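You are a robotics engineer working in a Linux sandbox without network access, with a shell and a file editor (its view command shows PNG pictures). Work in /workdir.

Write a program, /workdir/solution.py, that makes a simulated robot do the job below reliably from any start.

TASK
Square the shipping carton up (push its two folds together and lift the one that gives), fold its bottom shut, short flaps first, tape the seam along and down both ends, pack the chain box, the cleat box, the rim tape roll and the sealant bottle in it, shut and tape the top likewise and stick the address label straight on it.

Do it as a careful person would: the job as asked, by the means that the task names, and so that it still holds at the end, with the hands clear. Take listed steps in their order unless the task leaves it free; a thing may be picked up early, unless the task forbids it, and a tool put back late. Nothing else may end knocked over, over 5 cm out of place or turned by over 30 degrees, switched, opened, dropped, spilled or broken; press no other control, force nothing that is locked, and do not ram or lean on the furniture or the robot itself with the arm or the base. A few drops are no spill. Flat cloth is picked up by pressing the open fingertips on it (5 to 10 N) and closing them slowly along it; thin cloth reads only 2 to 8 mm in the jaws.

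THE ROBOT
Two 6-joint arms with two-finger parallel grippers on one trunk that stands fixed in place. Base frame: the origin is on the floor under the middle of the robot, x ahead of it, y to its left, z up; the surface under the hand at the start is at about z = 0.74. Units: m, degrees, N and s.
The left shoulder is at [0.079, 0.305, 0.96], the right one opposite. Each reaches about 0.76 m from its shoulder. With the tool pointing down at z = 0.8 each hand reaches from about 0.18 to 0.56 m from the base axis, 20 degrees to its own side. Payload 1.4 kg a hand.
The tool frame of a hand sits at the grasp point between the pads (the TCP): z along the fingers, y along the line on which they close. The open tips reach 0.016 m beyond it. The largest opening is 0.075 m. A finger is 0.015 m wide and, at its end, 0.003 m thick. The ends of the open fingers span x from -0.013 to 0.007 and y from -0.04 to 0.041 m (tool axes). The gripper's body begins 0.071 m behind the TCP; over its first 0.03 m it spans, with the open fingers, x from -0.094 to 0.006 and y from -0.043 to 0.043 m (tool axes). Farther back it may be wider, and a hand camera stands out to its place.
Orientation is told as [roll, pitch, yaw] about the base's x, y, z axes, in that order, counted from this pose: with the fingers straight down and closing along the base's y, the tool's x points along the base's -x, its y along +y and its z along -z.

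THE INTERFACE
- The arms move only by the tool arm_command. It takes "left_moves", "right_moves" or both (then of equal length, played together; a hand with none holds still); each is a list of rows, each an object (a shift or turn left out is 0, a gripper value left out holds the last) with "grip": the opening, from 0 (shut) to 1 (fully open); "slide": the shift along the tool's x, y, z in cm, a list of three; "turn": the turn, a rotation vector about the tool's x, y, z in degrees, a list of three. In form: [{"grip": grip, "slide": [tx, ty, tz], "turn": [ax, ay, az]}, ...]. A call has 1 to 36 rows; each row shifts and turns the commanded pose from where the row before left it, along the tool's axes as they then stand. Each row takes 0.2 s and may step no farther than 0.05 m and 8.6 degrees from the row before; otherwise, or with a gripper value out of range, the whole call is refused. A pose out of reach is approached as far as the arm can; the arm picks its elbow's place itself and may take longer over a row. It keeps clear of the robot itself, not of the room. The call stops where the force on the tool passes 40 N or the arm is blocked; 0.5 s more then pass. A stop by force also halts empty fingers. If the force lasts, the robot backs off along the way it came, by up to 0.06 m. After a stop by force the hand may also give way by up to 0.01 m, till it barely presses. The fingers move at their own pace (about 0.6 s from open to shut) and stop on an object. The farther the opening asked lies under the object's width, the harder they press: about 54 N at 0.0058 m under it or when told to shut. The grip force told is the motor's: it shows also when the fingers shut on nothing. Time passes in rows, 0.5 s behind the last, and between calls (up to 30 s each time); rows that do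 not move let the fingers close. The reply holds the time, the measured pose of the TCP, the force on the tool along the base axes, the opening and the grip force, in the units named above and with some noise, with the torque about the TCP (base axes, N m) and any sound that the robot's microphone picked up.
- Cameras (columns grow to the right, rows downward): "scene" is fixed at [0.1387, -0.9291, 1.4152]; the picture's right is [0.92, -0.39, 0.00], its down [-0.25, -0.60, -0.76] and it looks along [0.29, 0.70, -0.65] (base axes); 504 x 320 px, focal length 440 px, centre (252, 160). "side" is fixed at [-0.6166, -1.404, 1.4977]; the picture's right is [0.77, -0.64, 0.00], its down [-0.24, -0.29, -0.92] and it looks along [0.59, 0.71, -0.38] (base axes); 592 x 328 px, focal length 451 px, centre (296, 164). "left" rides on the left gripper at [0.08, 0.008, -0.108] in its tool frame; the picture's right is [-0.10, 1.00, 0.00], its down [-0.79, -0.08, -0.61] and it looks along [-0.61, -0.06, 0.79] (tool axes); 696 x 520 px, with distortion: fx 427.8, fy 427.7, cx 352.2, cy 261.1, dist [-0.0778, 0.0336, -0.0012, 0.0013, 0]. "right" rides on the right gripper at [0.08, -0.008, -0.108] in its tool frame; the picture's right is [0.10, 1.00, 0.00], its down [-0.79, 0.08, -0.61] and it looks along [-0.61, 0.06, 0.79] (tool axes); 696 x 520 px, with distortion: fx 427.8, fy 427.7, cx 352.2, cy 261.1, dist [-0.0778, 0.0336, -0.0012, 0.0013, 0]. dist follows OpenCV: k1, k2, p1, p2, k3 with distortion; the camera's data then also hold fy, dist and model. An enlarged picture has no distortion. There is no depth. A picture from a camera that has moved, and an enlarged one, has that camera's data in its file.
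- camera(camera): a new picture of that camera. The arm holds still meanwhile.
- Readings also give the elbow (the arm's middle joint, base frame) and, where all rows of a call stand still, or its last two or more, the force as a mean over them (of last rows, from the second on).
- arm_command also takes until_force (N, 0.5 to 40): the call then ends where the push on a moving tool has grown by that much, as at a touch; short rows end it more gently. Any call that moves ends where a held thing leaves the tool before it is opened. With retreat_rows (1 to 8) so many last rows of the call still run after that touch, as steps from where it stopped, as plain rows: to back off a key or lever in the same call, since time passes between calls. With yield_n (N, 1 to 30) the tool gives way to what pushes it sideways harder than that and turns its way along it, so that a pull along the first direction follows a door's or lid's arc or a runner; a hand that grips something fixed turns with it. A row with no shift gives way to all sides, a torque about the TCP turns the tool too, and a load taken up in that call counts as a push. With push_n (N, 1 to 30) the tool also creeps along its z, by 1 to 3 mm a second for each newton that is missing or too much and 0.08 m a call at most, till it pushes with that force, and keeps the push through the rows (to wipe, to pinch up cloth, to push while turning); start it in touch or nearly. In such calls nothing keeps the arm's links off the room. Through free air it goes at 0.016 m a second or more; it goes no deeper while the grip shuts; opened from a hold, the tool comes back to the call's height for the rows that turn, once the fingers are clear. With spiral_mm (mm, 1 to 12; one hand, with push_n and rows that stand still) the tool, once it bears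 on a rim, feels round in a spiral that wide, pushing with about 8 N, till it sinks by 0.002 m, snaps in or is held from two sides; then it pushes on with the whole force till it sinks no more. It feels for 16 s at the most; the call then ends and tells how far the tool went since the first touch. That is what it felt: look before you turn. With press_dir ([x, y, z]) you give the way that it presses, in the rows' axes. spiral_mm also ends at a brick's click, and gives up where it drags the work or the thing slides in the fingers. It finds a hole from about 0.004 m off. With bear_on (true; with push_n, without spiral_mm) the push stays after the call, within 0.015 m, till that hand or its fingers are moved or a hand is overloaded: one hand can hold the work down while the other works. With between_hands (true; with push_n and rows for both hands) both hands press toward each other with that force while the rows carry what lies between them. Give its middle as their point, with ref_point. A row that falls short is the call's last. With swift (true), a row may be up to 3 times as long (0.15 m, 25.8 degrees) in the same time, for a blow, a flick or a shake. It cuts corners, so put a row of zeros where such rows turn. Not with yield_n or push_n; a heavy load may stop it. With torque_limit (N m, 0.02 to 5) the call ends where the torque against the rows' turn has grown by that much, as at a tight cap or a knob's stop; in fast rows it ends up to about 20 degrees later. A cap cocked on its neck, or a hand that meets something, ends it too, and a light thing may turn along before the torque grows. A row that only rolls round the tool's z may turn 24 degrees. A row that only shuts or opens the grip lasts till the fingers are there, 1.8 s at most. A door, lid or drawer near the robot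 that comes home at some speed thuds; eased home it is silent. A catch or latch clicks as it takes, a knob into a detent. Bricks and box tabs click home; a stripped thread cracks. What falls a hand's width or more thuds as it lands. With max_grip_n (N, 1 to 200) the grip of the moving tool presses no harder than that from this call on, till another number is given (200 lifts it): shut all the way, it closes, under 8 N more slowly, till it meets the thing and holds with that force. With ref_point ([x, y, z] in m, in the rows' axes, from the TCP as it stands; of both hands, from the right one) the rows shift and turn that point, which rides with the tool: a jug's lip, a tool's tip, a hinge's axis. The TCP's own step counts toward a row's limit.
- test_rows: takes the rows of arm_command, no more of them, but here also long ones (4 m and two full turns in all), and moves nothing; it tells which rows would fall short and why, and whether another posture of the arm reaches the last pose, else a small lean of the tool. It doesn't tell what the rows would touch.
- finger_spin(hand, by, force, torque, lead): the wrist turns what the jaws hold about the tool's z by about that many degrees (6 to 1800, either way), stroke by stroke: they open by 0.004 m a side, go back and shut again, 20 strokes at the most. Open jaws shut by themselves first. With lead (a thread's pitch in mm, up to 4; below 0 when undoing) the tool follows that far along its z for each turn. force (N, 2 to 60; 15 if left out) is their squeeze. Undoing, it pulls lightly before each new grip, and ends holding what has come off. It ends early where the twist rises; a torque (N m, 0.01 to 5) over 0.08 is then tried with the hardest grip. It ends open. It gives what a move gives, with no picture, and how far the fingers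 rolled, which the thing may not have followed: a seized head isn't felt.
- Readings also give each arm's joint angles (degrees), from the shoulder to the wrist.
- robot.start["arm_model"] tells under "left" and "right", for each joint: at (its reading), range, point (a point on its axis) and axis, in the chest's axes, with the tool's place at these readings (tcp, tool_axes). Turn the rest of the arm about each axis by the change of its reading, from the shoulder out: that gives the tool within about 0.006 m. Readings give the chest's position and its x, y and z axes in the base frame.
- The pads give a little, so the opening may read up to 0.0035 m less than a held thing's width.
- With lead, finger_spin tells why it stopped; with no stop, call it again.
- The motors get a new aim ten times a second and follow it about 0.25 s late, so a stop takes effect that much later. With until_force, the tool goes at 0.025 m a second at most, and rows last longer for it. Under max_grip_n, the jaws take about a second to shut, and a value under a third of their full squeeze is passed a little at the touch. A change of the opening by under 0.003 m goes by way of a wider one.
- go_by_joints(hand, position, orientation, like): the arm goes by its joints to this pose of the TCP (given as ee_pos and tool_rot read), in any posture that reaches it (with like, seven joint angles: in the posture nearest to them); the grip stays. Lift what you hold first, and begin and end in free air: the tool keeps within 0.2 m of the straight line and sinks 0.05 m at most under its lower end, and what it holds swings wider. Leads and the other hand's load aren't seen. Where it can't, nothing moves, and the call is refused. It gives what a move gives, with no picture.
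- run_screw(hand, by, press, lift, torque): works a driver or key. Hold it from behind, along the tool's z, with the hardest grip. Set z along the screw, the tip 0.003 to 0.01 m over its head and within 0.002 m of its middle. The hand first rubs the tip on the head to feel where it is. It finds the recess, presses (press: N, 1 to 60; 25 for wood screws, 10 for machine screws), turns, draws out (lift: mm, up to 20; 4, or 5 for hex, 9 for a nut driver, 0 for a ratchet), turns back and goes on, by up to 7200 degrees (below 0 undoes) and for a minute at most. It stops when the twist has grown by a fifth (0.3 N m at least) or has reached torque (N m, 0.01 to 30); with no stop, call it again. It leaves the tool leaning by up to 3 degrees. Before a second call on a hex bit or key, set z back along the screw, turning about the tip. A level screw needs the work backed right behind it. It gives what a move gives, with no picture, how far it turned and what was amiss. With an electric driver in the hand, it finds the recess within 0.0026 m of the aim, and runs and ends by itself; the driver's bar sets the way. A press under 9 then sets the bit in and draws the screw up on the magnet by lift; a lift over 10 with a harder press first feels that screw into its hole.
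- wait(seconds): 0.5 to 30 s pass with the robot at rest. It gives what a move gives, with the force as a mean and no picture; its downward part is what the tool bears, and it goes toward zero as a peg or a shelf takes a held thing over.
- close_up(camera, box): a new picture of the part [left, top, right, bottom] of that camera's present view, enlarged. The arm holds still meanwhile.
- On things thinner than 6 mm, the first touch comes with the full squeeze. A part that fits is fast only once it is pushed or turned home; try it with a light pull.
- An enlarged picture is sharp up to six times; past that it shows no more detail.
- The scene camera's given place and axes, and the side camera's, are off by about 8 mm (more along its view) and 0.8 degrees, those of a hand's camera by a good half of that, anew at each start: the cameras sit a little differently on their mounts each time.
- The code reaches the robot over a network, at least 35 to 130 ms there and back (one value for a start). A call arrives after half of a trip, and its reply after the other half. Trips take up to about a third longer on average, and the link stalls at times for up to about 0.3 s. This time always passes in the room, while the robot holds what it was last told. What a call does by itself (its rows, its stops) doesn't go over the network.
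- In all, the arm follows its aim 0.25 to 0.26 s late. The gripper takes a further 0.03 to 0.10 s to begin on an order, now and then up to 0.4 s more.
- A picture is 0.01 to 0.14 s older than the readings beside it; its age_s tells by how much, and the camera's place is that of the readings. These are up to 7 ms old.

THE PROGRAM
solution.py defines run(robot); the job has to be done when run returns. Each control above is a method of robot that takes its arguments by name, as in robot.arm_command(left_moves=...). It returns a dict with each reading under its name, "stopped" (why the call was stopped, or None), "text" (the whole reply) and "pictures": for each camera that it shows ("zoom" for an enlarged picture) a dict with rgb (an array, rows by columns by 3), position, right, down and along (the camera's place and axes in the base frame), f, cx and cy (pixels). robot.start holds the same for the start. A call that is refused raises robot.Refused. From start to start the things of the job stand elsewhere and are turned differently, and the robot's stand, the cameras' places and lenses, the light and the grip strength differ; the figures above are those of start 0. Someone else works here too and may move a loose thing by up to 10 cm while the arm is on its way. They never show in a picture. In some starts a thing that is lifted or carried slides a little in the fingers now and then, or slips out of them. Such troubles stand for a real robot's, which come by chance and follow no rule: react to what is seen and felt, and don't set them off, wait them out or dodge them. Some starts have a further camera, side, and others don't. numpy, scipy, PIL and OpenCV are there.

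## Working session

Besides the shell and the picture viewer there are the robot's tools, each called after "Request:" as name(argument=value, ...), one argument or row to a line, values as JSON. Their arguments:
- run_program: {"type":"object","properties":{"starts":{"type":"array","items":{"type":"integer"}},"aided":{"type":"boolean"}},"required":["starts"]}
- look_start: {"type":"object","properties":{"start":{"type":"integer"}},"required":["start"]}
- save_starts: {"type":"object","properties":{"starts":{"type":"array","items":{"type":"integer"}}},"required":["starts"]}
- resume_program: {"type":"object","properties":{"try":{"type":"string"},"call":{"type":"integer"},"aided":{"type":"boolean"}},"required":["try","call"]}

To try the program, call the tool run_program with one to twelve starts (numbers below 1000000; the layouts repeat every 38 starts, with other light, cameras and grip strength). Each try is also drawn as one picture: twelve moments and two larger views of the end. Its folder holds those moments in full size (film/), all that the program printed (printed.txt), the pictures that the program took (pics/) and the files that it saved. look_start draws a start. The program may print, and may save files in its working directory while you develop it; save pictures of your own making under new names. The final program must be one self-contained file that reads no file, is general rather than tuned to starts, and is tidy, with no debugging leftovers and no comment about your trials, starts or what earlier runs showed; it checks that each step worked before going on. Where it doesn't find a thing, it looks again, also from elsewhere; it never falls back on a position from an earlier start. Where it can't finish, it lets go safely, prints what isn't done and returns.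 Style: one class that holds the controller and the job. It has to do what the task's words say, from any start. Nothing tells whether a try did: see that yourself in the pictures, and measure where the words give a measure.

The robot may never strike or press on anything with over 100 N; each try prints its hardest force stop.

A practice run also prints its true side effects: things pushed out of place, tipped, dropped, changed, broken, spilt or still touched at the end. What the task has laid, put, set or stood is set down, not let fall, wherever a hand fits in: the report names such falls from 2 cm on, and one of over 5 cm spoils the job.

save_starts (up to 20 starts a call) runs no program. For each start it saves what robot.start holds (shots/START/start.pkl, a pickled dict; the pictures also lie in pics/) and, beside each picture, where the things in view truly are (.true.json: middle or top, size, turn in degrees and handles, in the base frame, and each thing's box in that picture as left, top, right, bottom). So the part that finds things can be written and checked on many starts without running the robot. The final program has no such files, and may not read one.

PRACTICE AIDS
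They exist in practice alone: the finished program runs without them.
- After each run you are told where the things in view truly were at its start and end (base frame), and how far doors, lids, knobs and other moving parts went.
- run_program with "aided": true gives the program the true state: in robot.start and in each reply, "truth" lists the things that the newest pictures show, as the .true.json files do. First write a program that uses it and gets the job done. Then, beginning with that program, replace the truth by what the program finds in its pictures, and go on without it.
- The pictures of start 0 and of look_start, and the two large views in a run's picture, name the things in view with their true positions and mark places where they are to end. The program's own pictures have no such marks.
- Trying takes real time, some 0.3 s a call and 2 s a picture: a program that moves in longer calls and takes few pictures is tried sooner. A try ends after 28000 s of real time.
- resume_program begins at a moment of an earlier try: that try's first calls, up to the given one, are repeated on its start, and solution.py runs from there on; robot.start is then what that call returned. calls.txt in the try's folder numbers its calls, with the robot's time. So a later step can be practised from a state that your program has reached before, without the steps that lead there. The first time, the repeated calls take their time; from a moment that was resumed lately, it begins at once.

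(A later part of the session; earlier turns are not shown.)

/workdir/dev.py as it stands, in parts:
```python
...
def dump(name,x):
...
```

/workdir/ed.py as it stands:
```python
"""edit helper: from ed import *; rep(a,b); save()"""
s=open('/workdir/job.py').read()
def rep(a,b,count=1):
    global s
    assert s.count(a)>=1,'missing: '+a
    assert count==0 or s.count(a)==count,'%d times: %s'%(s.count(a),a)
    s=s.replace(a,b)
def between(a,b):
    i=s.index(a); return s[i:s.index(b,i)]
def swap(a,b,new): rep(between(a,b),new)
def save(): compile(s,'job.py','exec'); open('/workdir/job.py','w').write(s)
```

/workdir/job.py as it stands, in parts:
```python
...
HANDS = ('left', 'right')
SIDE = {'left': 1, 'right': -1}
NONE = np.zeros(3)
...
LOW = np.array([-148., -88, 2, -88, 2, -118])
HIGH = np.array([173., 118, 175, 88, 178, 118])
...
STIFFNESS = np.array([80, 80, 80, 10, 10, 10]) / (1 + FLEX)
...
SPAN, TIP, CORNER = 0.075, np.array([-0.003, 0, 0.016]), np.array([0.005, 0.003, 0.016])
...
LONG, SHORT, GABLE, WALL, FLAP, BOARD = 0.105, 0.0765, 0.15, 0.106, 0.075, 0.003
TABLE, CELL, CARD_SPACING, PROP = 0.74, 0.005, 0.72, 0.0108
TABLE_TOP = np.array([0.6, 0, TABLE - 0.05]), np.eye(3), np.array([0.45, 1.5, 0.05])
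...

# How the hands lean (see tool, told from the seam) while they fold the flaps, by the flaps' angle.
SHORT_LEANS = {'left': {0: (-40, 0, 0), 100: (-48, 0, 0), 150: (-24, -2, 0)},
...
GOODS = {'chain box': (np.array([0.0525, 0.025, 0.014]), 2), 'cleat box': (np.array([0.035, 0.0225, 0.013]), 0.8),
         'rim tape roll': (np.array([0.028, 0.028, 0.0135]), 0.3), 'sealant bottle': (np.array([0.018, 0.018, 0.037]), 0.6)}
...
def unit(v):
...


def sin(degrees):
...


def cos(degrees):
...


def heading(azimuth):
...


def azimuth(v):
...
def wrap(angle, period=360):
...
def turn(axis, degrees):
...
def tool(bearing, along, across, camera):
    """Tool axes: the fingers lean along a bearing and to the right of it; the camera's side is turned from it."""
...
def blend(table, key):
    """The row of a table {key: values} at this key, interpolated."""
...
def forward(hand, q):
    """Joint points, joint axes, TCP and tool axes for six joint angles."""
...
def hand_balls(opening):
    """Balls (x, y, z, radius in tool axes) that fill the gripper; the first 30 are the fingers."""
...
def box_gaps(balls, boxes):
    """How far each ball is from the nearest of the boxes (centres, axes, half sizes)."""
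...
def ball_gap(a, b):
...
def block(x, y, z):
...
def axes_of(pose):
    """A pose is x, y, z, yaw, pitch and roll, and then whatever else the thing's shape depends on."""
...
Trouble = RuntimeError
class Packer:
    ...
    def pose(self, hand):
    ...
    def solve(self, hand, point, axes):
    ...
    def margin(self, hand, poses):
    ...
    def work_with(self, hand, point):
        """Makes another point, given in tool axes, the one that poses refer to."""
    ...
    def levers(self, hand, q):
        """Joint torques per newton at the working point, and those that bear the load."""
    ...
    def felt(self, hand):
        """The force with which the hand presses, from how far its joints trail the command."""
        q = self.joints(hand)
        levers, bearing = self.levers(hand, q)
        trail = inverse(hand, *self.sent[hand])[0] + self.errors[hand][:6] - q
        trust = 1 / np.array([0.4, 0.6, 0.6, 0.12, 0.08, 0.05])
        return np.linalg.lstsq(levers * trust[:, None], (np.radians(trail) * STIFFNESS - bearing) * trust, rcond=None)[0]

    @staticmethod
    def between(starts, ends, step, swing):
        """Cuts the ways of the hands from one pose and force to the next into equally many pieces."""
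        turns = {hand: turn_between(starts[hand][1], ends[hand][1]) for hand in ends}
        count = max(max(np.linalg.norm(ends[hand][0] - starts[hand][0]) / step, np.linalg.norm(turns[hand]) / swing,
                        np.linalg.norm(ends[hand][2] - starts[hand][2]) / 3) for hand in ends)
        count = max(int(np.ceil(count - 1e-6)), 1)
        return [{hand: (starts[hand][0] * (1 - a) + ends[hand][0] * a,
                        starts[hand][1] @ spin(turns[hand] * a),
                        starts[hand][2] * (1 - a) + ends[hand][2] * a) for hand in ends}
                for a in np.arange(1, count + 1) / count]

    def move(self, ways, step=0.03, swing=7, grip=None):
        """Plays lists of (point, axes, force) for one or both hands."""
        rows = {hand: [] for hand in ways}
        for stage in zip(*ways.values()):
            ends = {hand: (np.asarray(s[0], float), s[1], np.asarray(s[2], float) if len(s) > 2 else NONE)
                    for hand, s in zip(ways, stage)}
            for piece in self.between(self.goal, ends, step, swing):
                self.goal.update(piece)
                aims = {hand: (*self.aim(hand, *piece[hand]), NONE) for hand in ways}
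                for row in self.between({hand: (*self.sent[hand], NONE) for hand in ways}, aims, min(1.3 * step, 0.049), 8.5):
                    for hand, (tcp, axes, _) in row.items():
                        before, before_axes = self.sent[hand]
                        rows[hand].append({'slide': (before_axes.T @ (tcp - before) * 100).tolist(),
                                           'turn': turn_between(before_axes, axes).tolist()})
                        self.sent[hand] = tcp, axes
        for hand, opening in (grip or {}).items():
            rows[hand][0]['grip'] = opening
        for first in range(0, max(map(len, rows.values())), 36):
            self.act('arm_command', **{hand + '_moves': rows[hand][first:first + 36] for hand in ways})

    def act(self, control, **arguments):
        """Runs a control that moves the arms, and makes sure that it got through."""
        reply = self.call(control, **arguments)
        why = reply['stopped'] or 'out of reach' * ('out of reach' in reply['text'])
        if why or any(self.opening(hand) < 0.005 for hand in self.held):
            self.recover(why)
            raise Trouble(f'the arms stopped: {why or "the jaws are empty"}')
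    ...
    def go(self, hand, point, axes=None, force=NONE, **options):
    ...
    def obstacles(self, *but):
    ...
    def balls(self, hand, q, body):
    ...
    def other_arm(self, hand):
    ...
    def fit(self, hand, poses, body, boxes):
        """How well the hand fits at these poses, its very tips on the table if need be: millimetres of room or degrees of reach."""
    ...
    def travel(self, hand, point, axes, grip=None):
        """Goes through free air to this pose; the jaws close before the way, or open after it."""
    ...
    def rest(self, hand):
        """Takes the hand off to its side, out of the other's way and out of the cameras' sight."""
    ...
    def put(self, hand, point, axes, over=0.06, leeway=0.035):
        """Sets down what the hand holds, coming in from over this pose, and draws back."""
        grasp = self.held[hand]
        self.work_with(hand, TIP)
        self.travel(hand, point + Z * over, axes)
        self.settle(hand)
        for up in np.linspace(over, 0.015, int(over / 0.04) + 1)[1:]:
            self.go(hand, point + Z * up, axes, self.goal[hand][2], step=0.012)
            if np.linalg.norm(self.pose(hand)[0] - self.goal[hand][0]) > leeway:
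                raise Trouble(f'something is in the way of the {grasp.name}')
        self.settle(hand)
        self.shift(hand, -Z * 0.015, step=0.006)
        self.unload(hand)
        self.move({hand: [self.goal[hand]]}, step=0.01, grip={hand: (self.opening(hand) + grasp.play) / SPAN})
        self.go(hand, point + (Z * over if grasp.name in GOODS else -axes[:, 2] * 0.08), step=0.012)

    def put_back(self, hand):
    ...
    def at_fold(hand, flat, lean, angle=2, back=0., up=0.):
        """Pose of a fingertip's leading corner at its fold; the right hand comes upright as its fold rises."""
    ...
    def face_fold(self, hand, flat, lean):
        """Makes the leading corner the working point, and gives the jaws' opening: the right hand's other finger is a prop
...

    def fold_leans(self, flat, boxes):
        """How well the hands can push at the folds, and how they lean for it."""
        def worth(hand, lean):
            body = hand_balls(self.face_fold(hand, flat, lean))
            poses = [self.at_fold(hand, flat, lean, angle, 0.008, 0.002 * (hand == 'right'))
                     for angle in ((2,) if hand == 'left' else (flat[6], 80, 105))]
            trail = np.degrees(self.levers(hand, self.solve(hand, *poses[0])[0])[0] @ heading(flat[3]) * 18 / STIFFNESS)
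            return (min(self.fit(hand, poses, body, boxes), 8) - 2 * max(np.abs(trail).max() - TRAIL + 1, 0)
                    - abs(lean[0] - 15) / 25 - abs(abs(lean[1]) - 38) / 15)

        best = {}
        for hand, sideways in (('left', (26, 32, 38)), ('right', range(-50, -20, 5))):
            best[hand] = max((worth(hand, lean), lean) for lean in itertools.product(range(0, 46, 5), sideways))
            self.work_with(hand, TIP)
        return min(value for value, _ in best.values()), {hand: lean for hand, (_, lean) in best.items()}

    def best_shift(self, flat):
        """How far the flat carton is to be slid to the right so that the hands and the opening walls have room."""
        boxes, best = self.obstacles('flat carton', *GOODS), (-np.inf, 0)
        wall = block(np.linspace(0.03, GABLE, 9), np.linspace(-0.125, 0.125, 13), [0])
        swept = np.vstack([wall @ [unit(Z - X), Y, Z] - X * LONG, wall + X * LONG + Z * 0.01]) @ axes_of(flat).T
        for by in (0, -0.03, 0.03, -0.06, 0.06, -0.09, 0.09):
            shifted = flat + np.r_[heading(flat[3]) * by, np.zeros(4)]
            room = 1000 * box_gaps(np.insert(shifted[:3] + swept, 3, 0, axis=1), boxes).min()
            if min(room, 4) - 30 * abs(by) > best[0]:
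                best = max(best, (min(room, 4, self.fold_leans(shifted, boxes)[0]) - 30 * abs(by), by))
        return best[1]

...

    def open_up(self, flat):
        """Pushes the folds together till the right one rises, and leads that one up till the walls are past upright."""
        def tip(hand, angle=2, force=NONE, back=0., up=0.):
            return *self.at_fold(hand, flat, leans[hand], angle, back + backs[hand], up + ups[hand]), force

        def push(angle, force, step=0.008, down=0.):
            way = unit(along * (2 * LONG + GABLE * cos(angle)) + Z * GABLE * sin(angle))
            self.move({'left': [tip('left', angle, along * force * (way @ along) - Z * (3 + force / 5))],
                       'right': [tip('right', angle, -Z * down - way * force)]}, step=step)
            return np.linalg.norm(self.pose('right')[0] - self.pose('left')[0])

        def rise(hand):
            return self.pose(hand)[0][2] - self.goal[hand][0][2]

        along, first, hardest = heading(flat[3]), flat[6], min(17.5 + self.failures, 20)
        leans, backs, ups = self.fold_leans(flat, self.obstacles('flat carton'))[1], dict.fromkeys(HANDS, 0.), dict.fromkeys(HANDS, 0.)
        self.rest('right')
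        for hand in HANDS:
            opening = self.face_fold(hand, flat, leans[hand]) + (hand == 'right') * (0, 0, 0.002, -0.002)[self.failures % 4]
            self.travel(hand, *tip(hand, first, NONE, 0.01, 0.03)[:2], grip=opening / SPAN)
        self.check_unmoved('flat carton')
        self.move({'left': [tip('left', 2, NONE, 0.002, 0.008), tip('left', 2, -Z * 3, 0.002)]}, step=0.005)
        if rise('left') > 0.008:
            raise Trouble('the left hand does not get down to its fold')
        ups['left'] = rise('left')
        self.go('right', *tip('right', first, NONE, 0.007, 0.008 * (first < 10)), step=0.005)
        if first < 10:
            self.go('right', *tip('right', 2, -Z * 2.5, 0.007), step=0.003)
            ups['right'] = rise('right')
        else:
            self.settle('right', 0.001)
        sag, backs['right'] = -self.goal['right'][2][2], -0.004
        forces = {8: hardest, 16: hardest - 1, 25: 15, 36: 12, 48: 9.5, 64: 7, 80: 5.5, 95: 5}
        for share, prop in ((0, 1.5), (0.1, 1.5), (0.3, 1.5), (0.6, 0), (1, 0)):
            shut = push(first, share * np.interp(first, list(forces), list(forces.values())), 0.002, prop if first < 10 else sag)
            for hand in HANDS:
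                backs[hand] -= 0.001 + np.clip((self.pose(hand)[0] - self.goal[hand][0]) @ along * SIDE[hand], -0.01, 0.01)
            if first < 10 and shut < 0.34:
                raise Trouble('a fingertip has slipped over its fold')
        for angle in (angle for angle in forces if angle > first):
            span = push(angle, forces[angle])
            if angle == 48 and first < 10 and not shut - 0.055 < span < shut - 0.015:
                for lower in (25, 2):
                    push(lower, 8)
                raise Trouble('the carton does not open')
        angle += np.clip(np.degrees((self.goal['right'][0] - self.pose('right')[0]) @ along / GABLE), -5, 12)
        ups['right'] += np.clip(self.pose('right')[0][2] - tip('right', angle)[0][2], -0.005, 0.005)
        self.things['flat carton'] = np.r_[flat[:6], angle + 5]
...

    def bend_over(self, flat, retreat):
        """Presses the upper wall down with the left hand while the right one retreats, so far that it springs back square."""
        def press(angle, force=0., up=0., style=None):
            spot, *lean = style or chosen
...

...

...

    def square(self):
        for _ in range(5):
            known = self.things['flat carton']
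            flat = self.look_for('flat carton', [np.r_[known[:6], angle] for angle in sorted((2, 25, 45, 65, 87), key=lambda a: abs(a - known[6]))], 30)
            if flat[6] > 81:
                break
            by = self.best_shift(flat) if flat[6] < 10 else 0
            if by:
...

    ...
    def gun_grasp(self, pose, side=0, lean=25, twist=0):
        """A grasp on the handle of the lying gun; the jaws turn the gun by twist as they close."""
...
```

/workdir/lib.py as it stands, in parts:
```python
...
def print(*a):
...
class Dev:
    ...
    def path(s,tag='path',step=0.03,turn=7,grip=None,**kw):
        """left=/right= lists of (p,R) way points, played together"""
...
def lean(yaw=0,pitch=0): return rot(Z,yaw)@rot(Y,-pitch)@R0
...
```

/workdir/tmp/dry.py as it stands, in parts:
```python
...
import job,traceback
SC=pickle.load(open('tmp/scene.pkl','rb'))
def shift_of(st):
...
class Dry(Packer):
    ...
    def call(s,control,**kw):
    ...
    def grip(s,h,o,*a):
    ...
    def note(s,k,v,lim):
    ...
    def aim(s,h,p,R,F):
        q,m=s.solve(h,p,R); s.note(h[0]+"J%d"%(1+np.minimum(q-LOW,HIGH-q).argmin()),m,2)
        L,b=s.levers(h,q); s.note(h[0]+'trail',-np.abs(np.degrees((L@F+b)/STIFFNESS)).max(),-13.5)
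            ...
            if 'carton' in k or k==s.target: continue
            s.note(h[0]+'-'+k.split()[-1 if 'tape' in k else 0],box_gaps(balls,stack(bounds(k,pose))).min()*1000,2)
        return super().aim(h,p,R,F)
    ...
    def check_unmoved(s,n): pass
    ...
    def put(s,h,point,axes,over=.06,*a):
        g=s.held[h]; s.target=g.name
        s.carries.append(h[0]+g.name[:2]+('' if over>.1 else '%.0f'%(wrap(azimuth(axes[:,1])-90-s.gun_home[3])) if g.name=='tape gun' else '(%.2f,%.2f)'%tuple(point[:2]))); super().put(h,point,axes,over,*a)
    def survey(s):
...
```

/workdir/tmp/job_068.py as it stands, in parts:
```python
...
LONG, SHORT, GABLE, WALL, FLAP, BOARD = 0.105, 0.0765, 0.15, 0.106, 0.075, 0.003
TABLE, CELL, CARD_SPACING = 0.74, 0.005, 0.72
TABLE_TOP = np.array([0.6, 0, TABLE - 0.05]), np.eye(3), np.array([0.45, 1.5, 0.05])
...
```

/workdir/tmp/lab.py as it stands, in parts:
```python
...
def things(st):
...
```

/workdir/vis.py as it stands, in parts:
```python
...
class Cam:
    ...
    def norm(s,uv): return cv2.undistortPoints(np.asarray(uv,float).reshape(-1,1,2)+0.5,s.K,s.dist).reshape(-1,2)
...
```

```bash
cd /workdir; cat > e1.py <<'EOF'
from ed import *
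rep('''        grasp = self.held[hand]
        self.work_with(hand, TIP)
        self.travel(hand, point + Z * over, axes)
''','''        def above(up):
            """The pose this far above, leaning outwards by what the wrist cannot bend."""
            q = self.solve(hand, point + Z * up, axes)[0]
            return point + Z * up, turn(forward(hand, q)[1][3], -0.6 * max(q[3] - HIGH[3] + 7, 0)) @ axes

        grasp = self.held[hand]
        self.work_with(hand, TIP)
        self.travel(hand, *above(over))
''')
rep("self.go(hand, point + Z * up, axes, self.goal[hand][2], step=0.012)","self.go(hand, *above(up), self.goal[hand][2], step=0.012)")
rep('''        self.go(hand, point + (Z * over if grasp.name in GOODS else -axes[:, 2] * 0.08), step=0.012)
''','''        self.move({hand: [above(over * 0.6), above(over)] if grasp.name in GOODS else [(point - axes[:, 2] * 0.08, axes)]}, step=0.012)
''')
save()
d=open('tmp/dry.py').read()
d=d.replace("wrap(azimuth(axes[:,1])-90-s.gun_home[3])","wrap(azimuth(axes[:,1])+90-s.gun_home[3])")
d=d.replace("""        q,m=s.solve(h,p,R); s.note(h[0]+"J%d"%(1+np.minimum(q-LOW,HIGH-q).argmin()),m,2)""","""        f=sys._getframe(2)
        while f.f_code.co_name in('go','shift','move','<dictcomp>','push','roll','settle'): f=f.f_back
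        q,m=s.solve(h,p,R); s.note(h[0]+"J%d@%s"%(1+np.minimum(q-LOW,HIGH-q).argmin(),f.f_code.co_name),m,2)""")
open('tmp/dry.py','w').write(d)
EOF
python3 e1.py; (./py tmp/dry.py 99 0 2 4 6 8 10 12 14 16 > tmp/d1.txt 2>&1 & ./py tmp/dry.py 99 1 3 5 7 9 11 13 15 17 > tmp/d2.txt 2>&1; wait); cat tmp/d1.txt tmp/d2.txt | cut -c1-330
```

```text
0 49s cpu 1287s sim lch(0.29,0.16) lcl(0.24,0.00) rri(0.26,-0.28) rse(0.24,-0.38) rta0 lch(0.33,0.08) rch rcl rri rse rta0 | stcu:rtrail -14; stcu:lJ3@bend_over -6; stcu:lJ3@travel -4; sioih:rJ4@stand_up 0; sioih:rJ4@travel 1
2 56s cpu 1315s sim lse(0.35,0.18) rta12 lch(0.33,0.06) rch lcl(0.33,0.04) rcl lri(0.33,0.04) rri lse(0.33,0.04) rse rta12 | 
4 46s cpu 1267s sim lch(0.47,0.10) lse(0.24,-0.02) rcl(0.26,-0.28) rta0 lch(0.43,0.08) rch rcl rri rse rta0 | stcu:l-address -12; stcu:rtrail -14; stcu:lJ3@bend_over -19; stcu:lJ3@travel -12; sioih:rJ4@stand_up 0; sioih:rJ4@travel 1
6 40s cpu 1268s sim lri(0.24,0.00) nudge-0.06 rta4 lch(0.45,0.02) rch lcl(0.33,0.04) rcl rri rse rta4 | stcu:rtrail -14
8 44s cpu 1320s sim lse(0.46,0.12) rta20 rta-180 lch(0.35,0.08) rch lcl(0.33,0.04) rcl lri(0.33,0.04) rri lse(0.33,0.04) rse rta20 rta-180 | 
10 52s cpu 1310s sim lch(0.24,0.02) rcl(0.41,0.14) rta4 rch lcl(0.33,0.04) rcl rri lse(0.33,0.04) rse rta4 | stcu:rtrail -15; stcu:lJ3@bend_over 0; stcu:lJ3@travel 1; sioih:rJ4@stand_up 0; sioih:rJ4@travel 1
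12 44s cpu 1372s sim lcl(0.24,0.00) rse(0.24,-0.34) lri(0.57,-0.02) nudge-0.09 nudge-0.06 rta0 lch(0.33,0.08) rch rcl lri(0.33,0.04) rri rse rta0 | stcu:lJ3@bend_over -16; stcu:lJ3@travel -13; stcu:lJ4@travel -6; sioih:rJ4@stand_up 0; sioih:rJ4@travel 1
14 41s cpu 1399s sim lch(0.47,0.16) lse(0.29,0.14) nudge-0.09 nudge-0.09 rta8 lch(0.43,0.04) rch lcl(0.35,0.04) rcl rri(0.35,0.06) rri rse rta8 | stcu:l-sealant -20; stcu:l-cleat -11; sioih:carton-chain box 1
16 16s cpu 445s sim lcl(0.45,0.10) lri(0.29,0.14) lse(0.53,0.18) nudge-0.09 nudge-0.06 | stcu:r-gun -1; stcu:l-cleat -6; stcu:lJ4@bend_over -13; stcu:lJ4@travel -11; sioih:carton-cleat box 6; sioih:rJ4@stand_up 0; sioih:rJ4@travel 1; tape the bottom:the right arm cannot reach far enough[1647, 1589, 1525, 52, 656, 631] 0
1 50s cpu 1279s sim lse(0.43,0.12) lri(0.35,0.18) rta8 lch(0.24,0.02) rch rcl lri(0.33,0.04) rri lse(0.33,0.04) rse rta8 | 
3 48s cpu 1297s sim lcl(0.43,0.14) rta12 lch(0.31,0.10) rch lcl(0.35,0.04) rcl lri(0.35,0.06) rri lse(0.35,0.04) rse rta12 | stcu:lJ3@bend_over -11; stcu:lJ3@travel -9
5 53s cpu 1315s sim lcl(0.40,0.12) lri(0.24,0.02) nudge-0.03 rta8 lch(0.30,0.20) rch lcl(0.36,0.04) rcl rri rse rta8 | make room:rJ4@travel 0
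7 43s cpu 1295s sim rse(0.29,-0.28) lcl(0.29,0.18) rta8 lch(0.39,0.06) rch lcl(0.35,0.04) rcl lri(0.35,0.06) rri rse rta8 | stcu:rtrail -14; stcu:lJ3@bend_over -3; stcu:lJ3@travel -0; sioih:rJ4@stand_up 0; sioih:rJ4@travel 2
9 54s cpu 1342s sim lch(0.37,0.18) lri(0.29,0.24) lse(0.29,0.04) nudge+0.09 rta8 lch(0.39,0.08) rch lcl(0.37,0.08) rcl lri(0.39,0.06) rri rse rta8 | stcu:lJ3@bend_over -16; stcu:lJ3@travel -13
11 45s cpu 1278s sim lri(0.26,0.30) rta0 lch(0.34,0.08) rch lcl(0.34,0.04) rcl lri(0.34,0.06) rri rse rta0 | stcu:l-sealant -2; stcu:l-address 2
13 45s cpu 1284s sim lse(0.24,-0.02) rta0 lch(0.31,0.04) rch lcl(0.33,0.04) rcl lri(0.33,0.04) rri rse rta0 | sioih:carton-card -1
15 50s cpu 1347s sim lch(0.44,0.12) lse(0.33,0.18) nudge-0.06 rta12 lch(0.35,0.08) rch lcl(0.33,0.04) rcl lri(0.33,0.04) rri lse(0.33,0.04) rse rta12 | stcu:rtrail -16; stcu:lJ3@bend_over -22; stcu:lJ3@travel -12; stcu:lJ4@travel -5; sioih:rJ4@stand_up 0; sioih:rJ4@travel 1
17 6s cpu 177s sim lch(0.37,0.18) rcl(0.29,-0.30) rse(0.51,0.02) | stcu:the left arm cannot reach far enough[1248, 1208, 1225, 631] 0
```

```bash
cd /workdir; cat > tmp/a.py <<'EOF'
from off import *
import dry
for st in (0,3,4,9,12,15,16,17,10):
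    D=dry.Dry(st); D.survey(); flat=D.things['flat carton']
    for _ in range(2):
        by=D.best_shift(flat); flat=flat+np.r_[heading(flat[3])*by,np.zeros(4)]
    row=''
    for aside in(-.02,-.04):
      for spot in(.05,.035,.02,0):
        best=max((min(D.solve('left',np.r_[flat[:2],TABLE]+axes_of(flat)@[spot+GABLE*cos(a),aside,.007+GABLE*sin(a)+up],tool(flat[3]+90,l,sd,160))[1] for a,up in((104,.025),(104,0),(140,0))),l,sd) for l in range(-10,51,10) for sd in range(25,61,5))
        row+=' %3.0f(%2d %2d)'%best
    print(st,np.round(flat[[0,1,3]],2),row)
D=dry.Dry(16); D.survey(); g=D.things['tape gun']; print(g)
for tw in range(0,25,4):
    gr=D.gun_grasp(g,twist=tw); q,m=D.solve('right',*gr.pose); print(tw,round(gr.worth,1),np.round(q),round(m,1))
EOF
./py tmp/a.py
```

```text
0 [   0.45   -0.32 -104.  ]   34(50 60)  39(50 60)  43(50 60)  46(50 55)  41(50 60)  43(50 55)  46(50 55)  49(50 50)
3 [  0.47  -0.17 -99.  ]   59(50 35)  60(40 45)  63(40 45)  63(40 45)  62(40 45)  62(40 45)  63(40 40)  63(40 35)
4 [  0.47  -0.26 -96.  ]   47(50 50)  48(50 50)  52(50 45)  53(50 40)  49(40 55)  53(50 45)  53(40 50)  57(40 50)
9 [   0.46   -0.26 -104.  ]   47(50 50)  51(50 50)  51(50 45)  55(50 45)  50(40 60)  53(50 45)  54(40 55)  57(50 40)
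12 [  0.4   -0.15 -84.  ]   59(10 50)  60(10 50)  61(10 45)  59(10 40)  59(20 40)  60(10 45)  59(10 40)  59(20 30)
15 [  0.44  -0.13 -61.  ]   59( 0 50)  59(-10 50)  58(10 40)  57( 0 40)  57(10 45)  58( 0 45)  58(-10 45)  58(-10 40)
16 [  0.44  -0.04 -74.  ]   58(20 30)  59(10 35)  58( 0 40)  57( 0 40)  59( 0 40)  60( 0 40)  57( 0 40)  54( 0 40)
17 [   0.5    -0.32 -103.  ]   15(50 60)  22(50 60)  28(50 60)  35(50 60)  26(50 60)  32(50 60)  37(50 60)  43(50 60)
10 [  0.46  -0.16 -90.  ]   60(40 45)  61(30 50)  62(30 50)  62(30 45)  62(30 50)  60(30 45)  60(30 45)  60(30 40)
[  0.57    -0.5854   0.769  123.2235   0.       0.    ]
0 -353.0 [-34.  89.  14. 100.  81.  20.] -263.3
4 -356.9 [-34.  89.  14. 101.  82.  17.] -266.6
8 -360.1 [-33.  89.  14. 101.  84.  14.] -269.4
12 -362.7 [-33.  89.  14. 101.  85.  11.] -271.5
16 -364.7 [-32.  89.  14. 102.  86.   8.] -273.2
20 -366.0 [-32.  89.  14. 102.  88.   5.] -274.3
24 -366.6 [-31.  89.  14. 102.  89.   2.] -274.9
```

```bash
cd /workdir; cat > e1.py <<'EOF'
from ed import *
swap("    def bend_over(self", "    def square(self):", '''    @staticmethod
    def on_roof(flat, style, angle, force=0., up=0.):
        """Pose and force of the left fingertip on the upper wall, in a style: its place along that wall and the hand's lean."""
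        at = axes_of(flat) @ [style[0] + GABLE * cos(angle), -0.025, 0.007 + GABLE * sin(angle) + up]
        return np.r_[flat[:2], TABLE] + at, tool(flat[3] + 90, *style[1:], 160), -(Z + heading(flat[3]) / 10) * force

    def bend_over(self, flat, retreat):
        """Presses the upper wall down with the left hand while the right one retreats, so far that it springs back square."""
        def worth(style):
            first, above, last = (self.on_roof(flat, style, angle, 0, up) for angle, up in ((flat[6], 0), (102, 0.025), (140, 0)))
            apart = ball_gap(self.balls('left', self.solve('left', *first[:2])[0], body), other)
            return (min(self.fit('left', [first, above], body, boxes), self.fit('left', [last], body, others), 1000 * apart - 20, 4)
                    + 100 * style[0] - abs(style[2] - 30) / 20 - abs(style[1] - 15) / 40)

        self.work_with('left', TIP)
        body, boxes, others, other = hand_balls(0), self.obstacles(), self.obstacles('flat carton'), self.other_arm('left')
        press = functools.partial(self.on_roof, flat, max(itertools.product((0.05, 0.035, 0.02), range(-10, 41, 10), range(25, 51, 5)), key=worth))
        self.travel('left', *press(flat[6], 0, 0.025)[:2])
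        self.things['flat carton'] = np.r_[flat[:6], 87]
        self.move({'left': [press(flat[6], 0, 0.003), press(flat[6] + 2, 6)]}, step=0.006)
        self.move({'left': [press(flat[6] + by, 8) for by in (8, 12, 14)], 'right': retreat}, step=0.008)
        self.move({'left': [press(126, 6), press(135, 4.5)]}, step=0.006)
        for angle in (143, 150, 157):
            self.go('left', *press(angle, 4), step=0.006)
            if self.pose('left')[0][2] > self.goal['left'][0][2] + 0.006:
                break
        self.call('wait', seconds=4)
        self.move({'left': [press(130, 1.5), press(112, 1), press(102), press(102, 0, 0.025)]}, step=0.006)
        self.work_with('right', TIP)

''')
rep('''            if min(room, 4) - 30 * abs(by) > best[0]:
''','''            room = min(room, self.margin('left', [self.on_roof(shifted, (0.03, 30, 38), 102, 0, 0.025)]) - 8)
            if min(room, 4) - 30 * abs(by) > best[0]:
''')
save()
import pickle,numpy as np
SC=pickle.load(open('tmp/scene.pkl','rb'))
import sys; sys.path.insert(0,'/workdir')
st=pickle.load(open('runs/068_start16/state1.pkl','rb')); print(st['things']['tape gun'],st['things']['card'],st['front']); SC[16]['gun']=st['things']['tape gun']
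st=pickle.load(open('runs/068_start24/state1.pkl','rb')); print(st['things']['tape gun'],SC[24]['gun']); SC[24]['gun']=st['things']['tape gun']
pickle.dump(SC,open('tmp/scene.pkl','wb'))
EOF
python3 e1.py; (./py tmp/dry.py 3 $(seq 0 2 37) > tmp/d1.txt 2>&1 & ./py tmp/dry.py 3 $(seq 1 2 37) > tmp/d2.txt 2>&1; wait); cat tmp/d1.txt tmp/d2.txt | sed -E 's/[lr][a-z]{2}\([-0-9.,]+\) //g; s/[0-9]+s cpu [0-9]+s sim//; s/sioih:rJ4@[a-z_]+ [0-9]+;? ?//g' | cut -c1-230
```

```text
[ 0.50629068 -0.58070849  0.76980452 10.63932993  0.          0.        ] [  0.67164397  -0.24319034   0.7412309    0.11726561 -60.
   0.        ] 0.295
[ 0.44792408 -0.62482682  0.76886799 10.35355228  0.          0.        ] [  0.36359197  -0.6028852    0.769      108.65345165   0.
   0.        ]
0  nudge-0.09 | sioih:carton-card 9
2  | 
4  | stcu:l-address -12; stcu:rtrail -14; 
6  nudge-0.06 | stcu:rtrail -14
8  | 
10  | stcu:rtrail -15; 
12  nudge-0.09 nudge-0.06 | 
14  nudge-0.09 nudge-0.09 | stcu:l-sealant -20; stcu:l-cleat -11; sioih:carton-chain box 1
16  nudge-0.06 | 
18  nudge-0.09 nudge-0.03 | stcu:l-address -19; stcu:ltrail -14; sioih:carton-card 3
20  | 
22  | make room:l-sealant -3; sioih:carton-card 4
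24  nudge+0.06 | make room:l-address -1; stcu:rtrail -14; 
26  nudge-0.03 | stcu:l-sealant -5; stcu:rtrail -16; stcu:ltrail -14
28  nudge-0.06 | stcu:l-address -4; stcu:rtrail -15; sioih:carton-card 9; 
30  nudge-0.09 | make room:rJ4@travel 2; 
32  nudge-0.09 nudge-0.03 | 
34  nudge-0.03 | make room:rJ4@travel 1; stcu:rtrail -14
36  nudge-0.09 | stcu:rtrail -16; stcu:ltrail -14
1  | 
3  | 
5  nudge-0.03 | make room:rJ4@travel 0
7  nudge-0.03 | 
9  nudge+0.06 | stcu:l-address -8
11  | stcu:l-sealant -2; stcu:l-address 2
13  | sioih:carton-card -1
15  nudge-0.06 | stcu:rtrail -16; 
17  nudge-0.09 nudge-0.06 | stcu:l-address -15; stcu:l-sealant -10; stcu:ltrail -14
19  nudge-0.09 nudge-0.03 | stcu:l-address -16; stcu:l-chain -10
21  | 
23  | stcu:r-gun -0; stcu:rtrail -15
25  nudge-0.09 | 
27  nudge-0.03 | 
29  nudge-0.03 | stcu:rtrail -14; 
31  | 
33  | 
35  nudge+0.03 | 
37  | stcu:rtrail -15; 
```

```bash
cd /workdir; sed -i "s/s.note(h\[0\]+'-'+k.split()\[-1 if 'tape' in k else 0\],/s.note(h[0]+'-'+k.split()[-1 if 'tape' in k else 0]+'@%d'%f.f_lineno,/" tmp/dry.py; (./py tmp/dry.py 2 4 14 18 26 28 > tmp/d1.txt 2>&1 & ./py tmp/dry.py 2 9 11 17 19 > tmp/d2.txt 2>&1; wait); cat tmp/d1.txt tmp/d2.txt | sed -E 's/[0-9]+s cpu [0-9]+s sim//' | cut -c1-290; grep -n "self.move({'left'\|self.go('left', \*press" job.py | sed -n 1,12p | cut -c1-150
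```

```text
4  lch(0.47,0.10) lse(0.24,-0.02) rcl(0.26,-0.28) | stcu:l-address@1180 -12; stcu:l-address@1193 -3; stcu:rtrail -14; stcu:l-address@1199 -3; stcu:l-address@1207 -3; stcu:l-address@1208 -12
14  lch(0.47,0.16) lse(0.29,0.14) nudge-0.09 nudge-0.09 | stcu:l-sealant@635 -5; stcu:l-sealant@1180 -15; stcu:l-cleat@1180 -11; stcu:l-cleat@1193 -11; stcu:l-sealant@1193 -20; stcu:l-cleat@1199 -10; stcu:l-sealant@1199 -20; stcu:l-cleat@1207 -10; stcu:l-sealant@1207 -20; stcu:l-cleat@1208
18  lse(0.29,0.18) lri(0.37,0.24) nudge-0.09 nudge-0.03 | stcu:l-address@635 -11; stcu:l-address@1180 -19; stcu:l-address@1193 -19; stcu:ltrail -14; stcu:l-address@1199 -19; stcu:l-address@1207 -19; stcu:l-address@1208 -17
26  lri(0.49,0.18) nudge-0.03 | stcu:l-sealant@1180 -2; stcu:l-sealant@1193 -5; stcu:rtrail -16; stcu:ltrail -14; stcu:l-sealant@1199 -5; stcu:l-sealant@1207 -5; stcu:l-sealant@1208 -4
28  rcl(0.29,-0.30) rse(0.35,-0.38) lch(0.39,0.16) rri(0.29,0.24) nudge-0.06 | stcu:l-address@1180 -4; stcu:l-address@1193 -4; stcu:rtrail -15; stcu:l-address@1208 -1
9  lch(0.37,0.18) lri(0.29,0.24) lse(0.29,0.04) nudge+0.06 | stcu:l-address@1180 -8; stcu:l-address@1193 -8; stcu:l-address@1199 -7; stcu:l-address@1207 -7; stcu:l-address@1208 -4
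11  lri(0.26,0.30) | stcu:l-sealant@1180 2; stcu:l-sealant@1193 -1; stcu:l-sealant@1199 -2; stcu:l-sealant@1207 -2; stcu:l-sealant@1208 -1; stcu:l-address@1208 2
17  lch(0.37,0.18) rcl(0.29,-0.30) rse(0.51,0.02) nudge-0.09 nudge-0.06 | stcu:l-address@635 2; stcu:l-sealant@635 -6; stcu:l-address@1180 -14; stcu:l-sealant@1180 -10; stcu:l-address@1193 -14; stcu:l-sealant@1193 -9; stcu:ltrail -14; stcu:l-address@1199 -14; stcu:l-sealant@1199 -9; stcu:l
19  lcl(0.39,0.16) lri(0.29,0.14) rse(0.29,-0.28) nudge-0.09 nudge-0.03 | stcu:l-address@635 -5; stcu:l-address@1180 -16; stcu:l-chain@1180 -10; stcu:l-chain@1193 -10; stcu:l-address@1193 -10; stcu:l-chain@1199 -10; stcu:l-address@1199 -10; stcu:l-chain@1207 -10; stcu:l-address@1207 -10; s
1166:            self.move({'left': [tip('left', angle, along * force * (way @ along) - Z * (3 + force / 5))],
1180:        self.move({'left': [tip('left', 2, NONE, 0.002, 0.008), tip('left', 2, -Z * 3, 0.002)]}, step=0.005)
1207:        self.move({'left': [tip('left', 2, -Z * 2)], 'right': [tip('right', angle + 2, -along * 1.5 - Z * 9)]}, step=0.008)
1208:        self.move({'left': [tip('left', 2, NONE, 0.002, 0.003), tip('left', 2, NONE, 0.012, 0.02), tip('left', 2, NONE, 0.045, 0.06)]}, step=0.01
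1230:        self.move({'left': [press(flat[6], 0, 0.003), press(flat[6] + 2, 6)]}, step=0.006)
1231:        self.move({'left': [press(flat[6] + by, 8) for by in (8, 12, 14)], 'right': retreat}, step=0.008)
1232:        self.move({'left': [press(126, 6), press(135, 4.5)]}, step=0.006)
1234:            self.go('left', *press(angle, 4), step=0.006)
1238:        self.move({'left': [press(130, 1.5), press(112, 1), press(102), press(102, 0, 0.025)]}, step=0.006)
1552:        self.move({'left': [(at + Z * up, axes, -Z * force) for up, force in ((0.03, 0), (0.016, 5), (0.008, 9), (0, 14))]}, step=0.005)
1562:        self.move({'left': [(at, axes), (at, axes, -Z * 14)]}, step=0.006)
1681:        self.move({'left': peel[3:]}, step=0.005)
```

```bash
cd /workdir; cat > tmp/a.py <<'EOF'
from off import *
import dry
for st in map(int,sys.argv[1:]):
    D=dry.Dry(st); D.survey(); flat=D.things['flat carton']; boxes=D.obstacles('flat carton',*GOODS)
    wall = block(np.linspace(0.03, GABLE, 9), np.linspace(-0.125, 0.125, 13), [0])
    swept = np.vstack([wall @ [unit(Z - X), Y, Z] - X * LONG, wall + X * LONG + Z * 0.01]) @ axes_of(flat).T
    print(st,np.round(flat[[0,1,3]],2),'label',np.round(D.things['address label'][[0,1,3]],2))
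    for by in(-.18,-.15,-.12,-.09,-.06,-.03,0,.03,.06,.09):
        f=flat+np.r_[heading(flat[3])*by,np.zeros(4)]; w,leans=D.fold_leans(f,boxes); r=[]
        for h in HANDS:
            body=hand_balls(D.face_fold(h,f,leans[h])); ps=[D.at_fold(h,f,leans[h],a,.008,.002*(h=='right')) for a in((2,) if h=='left' else(2,80,105))]
            tr=np.abs(np.degrees(D.levers(h,D.solve(h,*ps[0])[0])[0]@heading(f[3])*18/STIFFNESS)).max()
            r.append('%s fit %.0f tr %.0f'%(leans[h],D.fit(h,ps,body,boxes),tr)); D.work_with(h,TIP)
        if w>-30: print('   %+.2f swept %3.0f roof %3.0f w %3.0f'%(by,1000*box_gaps(np.insert(f[:3]+swept,3,0,axis=1),boxes).min(),D.margin('left',[D.on_roof(f,(.03,30,38),102,0,.025)]),w),*r)
EOF
./py tmp/a.py 4 14 17 18 9
```

```text
4 [  0.47  -0.26 -96.  ] label [  0.56  -0.01 -94.  ]
   -0.18 swept  -9 roof  62 w   4 (35, 38) fit 6 tr 14 (20, -40) fit 9 tr 13
   -0.15 swept -28 roof  57 w   1 (45, 38) fit 3 tr 14 (20, -40) fit 9 tr 13
   -0.12 swept -33 roof  51 w  -5 (45, 38) fit -3 tr 14 (20, -40) fit 9 tr 13
   -0.09 swept -33 roof  43 w -11 (45, 38) fit -10 tr 14 (15, -35) fit 9 tr 14
   -0.06 swept -22 roof  34 w -11 (45, 38) fit -10 tr 13 (15, -35) fit 9 tr 13
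   -0.03 swept  -6 roof  23 w  -9 (45, 38) fit -8 tr 13 (25, -30) fit 10 tr 14
   +0.00 swept  10 roof   5 w  -6 (45, 38) fit -4 tr 13 (45, -30) fit 9 tr 14
   +0.03 swept  10 roof -28 w  -9 (40, 26) fit 10 tr 14 (45, -25) fit -3 tr 15
   +0.06 swept  10 roof -50 w -21 (20, 38) fit 9 tr 12 (45, -25) fit -13 tr 16
   +0.09 swept   8 roof -73 w -26 (25, 38) fit 8 tr 13 (45, -30) fit -18 tr 17
14 [  0.42  -0.2  -70.  ] label [  0.6    0.16 -88.  ]
   -0.18 swept   6 roof  50 w   4 (15, 38) fit 6 tr 15 (15, -35) fit 9 tr 13
   -0.15 swept  10 roof  57 w   3 (20, 38) fit 9 tr 16 (15, -35) fit 9 tr 13
   -0.12 swept  10 roof  64 w   1 (20, 38) fit 9 tr 17 (25, -45) fit 8 tr 13
   -0.09 swept  10 roof  69 w  -0 (20, 38) fit 9 tr 18 (25, -45) fit 8 tr 14
   -0.06 swept  10 roof  65 w  -1 (20, 38) fit 9 tr 18 (20, -35) fit 8 tr 16
   -0.03 swept  10 roof  55 w  -4 (45, 38) fit 5 tr 16 (20, -25) fit 6 tr 18
   +0.00 swept  10 roof  43 w -20 (45, 38) fit 5 tr 16 (25, -25) fit -8 tr 19
17 [   0.5    -0.32 -103.  ] label [  0.6    0.06 -74.  ]
   -0.18 swept -11 roof  20 w -28 (30, 26) fit -21 tr 16 (20, -40) fit 9 tr 13
   -0.15 swept   5 roof  11 w -21 (45, 26) fit -13 tr 17 (20, -40) fit 9 tr 13
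   -0.12 swept  10 roof -15 w -14 (40, 26) fit -7 tr 16 (20, -40) fit 9 tr 13
   -0.09 swept  10 roof -29 w   5 (25, 38) fit 6 tr 13 (25, -40) fit 9 tr 12
   -0.06 swept  10 roof -45 w   7 (30, 38) fit 8 tr 13 (30, -35) fit 10 tr 13
   -0.03 swept  10 roof -61 w   6 (35, 38) fit 7 tr 13 (35, -40) fit 8 tr 13
   +0.00 swept   7 roof -79 w   6 (35, 38) fit 7 tr 13 (40, -35) fit 9 tr 14
   +0.03 swept  -9 roof -98 w   3 (40, 38) fit 6 tr 13 (45, -25) fit 10 tr 15
   +0.06 swept  -9 roof -117 w  -9 (45, 38) fit 4 tr 13 (45, -25) fit -3 tr 16
18 [   0.51   -0.25 -113.  ] label [  0.65   0.07 -96.  ]
   -0.12 swept  -4 roof -21 w -29 (45, 26) fit -19 tr 17 (20, -40) fit 9 tr 14
   -0.09 swept   0 roof -26 w -25 (35, 26) fit -17 tr 17 (20, -40) fit 9 tr 14
   -0.06 swept  -1 roof -32 w  -8 (35, 26) fit 0 tr 17 (20, -40) fit 9 tr 14
   -0.03 swept   4 roof -40 w   3 (40, 38) fit 6 tr 14 (20, -40) fit 9 tr 13
   +0.00 swept  10 roof -49 w   3 (40, 38) fit 6 tr 14 (20, -40) fit 9 tr 13
   +0.03 swept  -0 roof -60 w   4 (40, 38) fit 6 tr 14 (25, -35) fit 10 tr 14
   +0.06 swept  -9 roof -72 w   2 (45, 38) fit 5 tr 14 (30, -35) fit 8 tr 13
   +0.09 swept  -9 roof -85 w   3 (45, 38) fit 5 tr 14 (45, -30) fit 8 tr 14
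9 [   0.48   -0.18 -104.  ] label [  0.54   0.03 -76.  ]
   -0.18 swept   7 roof  57 w   6 (20, 38) fit 9 tr 15 (20, -40) fit 9 tr 14
   -0.15 swept -18 roof  56 w -13 (35, 38) fit -10 tr 15 (20, -40) fit 9 tr 14
   -0.12 swept -32 roof  54 w -30 (30, 38) fit -27 tr 14 (20, -40) fit 9 tr 14
   +0.00 swept -11 roof  35 w -29 (30, 26) fit -23 tr 16 (20, -40) fit 9 tr 13
   +0.03 swept   0 roof  27 w -20 (45, 26) fit -13 tr 16 (20, -40) fit 9 tr 12
   +0.06 swept  10 roof  16 w -13 (35, 26) fit -8 tr 16 (15, -35) fit 9 tr 13
   +0.09 swept  10 roof  -5 w   7 (20, 32) fit 10 tr 14 (15, -30) fit 9 tr 14
```

```bash
cd /workdir; cat > e1.py <<'EOF'
from ed import *
rep("TABLE, CELL, CARD_SPACING, PROP = 0.74, 0.005, 0.72, 0.0108","TABLE, CELL, CARD_SPACING = 0.74, 0.005, 0.72")
rep("# How the hands lean (see tool, told", '''# Squaring: the height of the flat carton's upper layer, the jaws' opening for the risen fold, and the push by the walls' angle.
UPPER_LAYER, FORK = 0.0108, 0.045
PUSHES = {8: (17.5,), 16: (16.5,), 25: (15,), 36: (12,), 48: (9.5,), 64: (7,), 80: (5.5,), 95: (5,)}

# How the hands lean (see tool, told''')
rep('''            room = min(room, self.margin('left', [self.on_roof(shifted, (0.03, 30, 38), 102, 0, 0.025)]) - 8)
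''','')
swap("    @staticmethod\n    def at_fold","    def fold_leans(self",'''    @staticmethod
    def at_fold(hand, flat, lean, angle=2, back=0., up=0., forked=False):
        """Pose of a hand's leading fingertip at its fold; or on the upper wall, where the fold lies between the open jaws."""
        along = heading(flat[3])
        if hand == 'left':
            at = Z * 0.003 - along * LONG
        else:
            at = Z * (0.004 + GABLE * sin(angle)) + along * (LONG + GABLE * cos(angle))
            lean = lean[0], np.interp(angle, (25, 80), (lean[1], -24))
        axes = tool(flat[3] + 90, *lean, 180 + 20 * SIDE[hand])
        if forked:
            ahead, above = -axes[:, 1] @ along, axes[2, 1]
            slope = max(angle, azimuth([above, ahead]))
            at = at + Z * BOARD - along * FORK * (ahead + above * cos(slope) / sin(slope))
        return np.r_[flat[:2], TABLE] + at - along * back * SIDE[hand] + Z * up, axes

    def face_fold(self, hand, flat, lean, forked=False):
        """Makes the leading corner the working point, and gives the jaws' opening. At the flat carton, the right hand's
        other finger is a prop on the table that holds this corner at the height of the upper layer."""
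        opening = 0 if hand == 'left' else FORK if forked else UPPER_LAYER / self.at_fold(hand, flat, lean)[1][2, 1] - 0.006
        self.work_with(hand, CORNER * [1, -SIDE[hand], 1] + Y * opening / 2)
        return opening

''')
rep("(flat[6], 80, 105))]","(flat[6], 80, 145))]")
swap("    def open_up(self, flat):","    def square(self):",'''    def open_up(self, flat):
        """Pushes the folds together till the right one rises, takes that one between the jaws, and leads it on so far that the
        walls spring back square."""
        def tip(hand, angle=2, force=NONE, back=0., up=0.):
            return *self.at_fold(hand, flat, leans[hand], angle, back + backs[hand], up + ups[hand], forked and hand == 'right'), force

        def push(angle, share=1., step=0.008, down=0.):
            way = unit(along * (2 * LONG + GABLE * cos(angle)) + Z * GABLE * sin(angle))
            force = share * (blend(PUSHES, angle)[0] + min(self.failures, 2) * (angle < 20))
            self.move({'left': [tip('left', angle, along * force * (way @ along) - Z * (3 + force / 5))],
                       'right': [tip('right', angle, -Z * down - way * force)]}, step=step)
            return np.linalg.norm(self.pose('right')[0] - self.pose('left')[0])

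        def rise(hand):
            return self.pose(hand)[0][2] - self.goal[hand][0][2]

        along, first, forked = heading(flat[3]), flat[6], flat[6] > 7
        leans, backs, ups = self.fold_leans(flat, self.obstacles('flat carton'))[1], dict.fromkeys(HANDS, 0.), dict.fromkeys(HANDS, 0.)
        self.rest('right')
        for hand in HANDS:
            opening = self.face_fold(hand, flat, leans[hand], forked) + (hand == 'right') * (0, 0, 0.002, -0.002)[self.failures % 4]
            self.travel(hand, *tip(hand, first, NONE, 0.03 if opening > 0.04 else 0.01, 0.03)[:2], grip=opening / SPAN)
        self.check_unmoved('flat carton')
        self.move({'left': [tip('left', 2, NONE, 0.002, 0.008), tip('left', 2, -Z * 3, 0.002)]}, step=0.005)
        if rise('left') > 0.008:
            raise Trouble('the left hand does not get down to its fold')
        ups['left'] = rise('left')
        if not forked:
            self.move({'right': [tip('right', 2, NONE, 0.007, 0.008), tip('right', 2, -Z * 2.5, 0.007)]}, step=0.004)
            ups['right'], backs['right'] = rise('right'), -0.004
            for share, down in ((0, 1.5), (0.1, 1.5), (0.3, 1.5), (0.6, 0), (1, 0)):
                shut = push(2, share, 0.002, down)
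                for hand in HANDS:
                    backs[hand] -= 0.001 + np.clip((self.pose(hand)[0] - self.goal[hand][0]) @ along * SIDE[hand], -0.01, 0.01)
                if shut < 0.34:
                    raise Trouble('a fingertip has slipped over its fold')
            if not 0.015 < shut - [push(angle) for angle in (8, 16, 25, 36, 48)][-1] < 0.055:
                push(25, 0.5)
                push(2, 0.4)
                raise Trouble('the carton does not open')
            for angle, share in ((64, 1), (80, 1), (60, 0.5), (38, 0)):
                push(angle, share)
            first = self.things['flat carton'][6] = 40
            self.move({'right': [tip('right', first, NONE, 0.03, up) for up in (-0.005, 0.03)]}, step=0.012)
            forked = True
            self.grip('right', self.face_fold('right', flat, leans['right'], forked) / SPAN)
        self.move({'right': [tip('right', first, NONE, back, up) for back, up in ((0.03, 0.03), (0.012, 0.004))]}, step=0.008)
        for angle in (first, *(angle for angle in PUSHES if angle > first + 4)):
            push(angle, 0.5 if angle == first else 1)
        self.things['flat carton'] = np.r_[flat[:6], 87]
        angle += np.clip(np.degrees((self.goal['right'][0] - self.pose('right')[0]) @ along / GABLE), -5, 12)
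        self.move({'left': [tip('left', 2, -Z * 2)], 'right': [tip('right', angle + 2, -along * 1.5 - Z * 9)]}, step=0.008)
        self.move({'left': [tip('left', 2, NONE, 0.002, 0.003), tip('left', 2, NONE, 0.012, 0.03), tip('left', 2, NONE, 0.04, 0.11)]}, step=0.015)
        self.rest('left')
        self.move({'right': [tip('right', angle, -along - Z * force) for angle, force in ((112, 7), (122, 5), (135, 4))]}, step=0.006)
        for angle in (143, 150, 157):
            self.go('right', *tip('right', angle, -Z * 3), step=0.006)
            if rise('right') > 0.006:
                break
        self.call('wait', seconds=4)
        self.move({'right': [tip('right', 130, -Z * 1.2), tip('right', 100, -Z * 0.8), tip('right', 86), tip('right', 86, NONE, 0.005, 0.045)]}, step=0.006)
        self.work_with('right', TIP)

''')
rep("sorted((2, 25, 45, 65, 87)","sorted((2, 12, 25, 45, 65, 87)")
rep("by = self.best_shift(flat) if flat[6] < 10 else 0","by = self.best_shift(flat) if flat[6] <= 7 else 0")
save()
EOF
python3 e1.py; (./py tmp/dry.py 3 $(seq 0 2 37) > tmp/d1.txt 2>&1 & ./py tmp/dry.py 3 $(seq 1 2 37) > tmp/d2.txt 2>&1; wait); cat tmp/d1.txt tmp/d2.txt | sed -E 's/[lr][a-z]{2}\([-0-9.,]+\) //g; s/[0-9]+s cpu [0-9]+s sim//; s/sioih:rJ4@[a-z_]+ [0-9]+;? ?//g; s/stcu:.trail -1[45];? ?//g; s/stcu://g' | grep -v '| *$' | cut -c1-200
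```

```text
4  | l-address@1190 -12; l-address@1198 -3; l-address@1203 -3; l-address@1208 -3; l-address@1215 -3; l-address@1218 -3; l-address@1219 -10; 
14  nudge-0.09 nudge-0.09 | l-sealant@639 -5; l-sealant@1190 -15; l-cleat@1190 -11; l-cleat@1198 -11; l-sealant@1198 -20; l-cleat@1203 -10; l-sealant@1203 -20; l-cleat@1208 -10; l-sealant@1208 -20; l-
18  | sioih:carton-card 9
22  | make room:l-sealant@688 -3; make room:l-sealant@690 -3; sioih:carton-card 4
24  nudge+0.06 | make room:l-address@691 -1; 
26  nudge-0.03 | l-sealant@1190 -2; l-sealant@1198 -5; rtrail -16; l-sealant@1203 -5; l-sealant@1208 -5; l-sealant@1215 -5; l-sealant@1218 -5; l-sealant@1219 -4
28  nudge-0.03 | r-gun@1195 -3; r-gun@1198 -1; sioih:carton-card 8; 
30  nudge-0.09 | make room:rJ4@travel 2; 
34  nudge-0.03 | make room:rJ4@travel 1; 
36  nudge-0.09 | rtrail -16; 
5  nudge-0.03 | make room:rJ4@travel 0
11  | l-sealant@1190 2; l-sealant@1198 -1; l-sealant@1203 -2; l-sealant@1208 -2; l-sealant@1215 -2; l-sealant@1218 -2; l-sealant@1219 -1
13  | sioih:carton-card -1
15  nudge-0.06 | rtrail -16; 
23  | r-gun@1195 -0; r-gun@1198 -0; 
```

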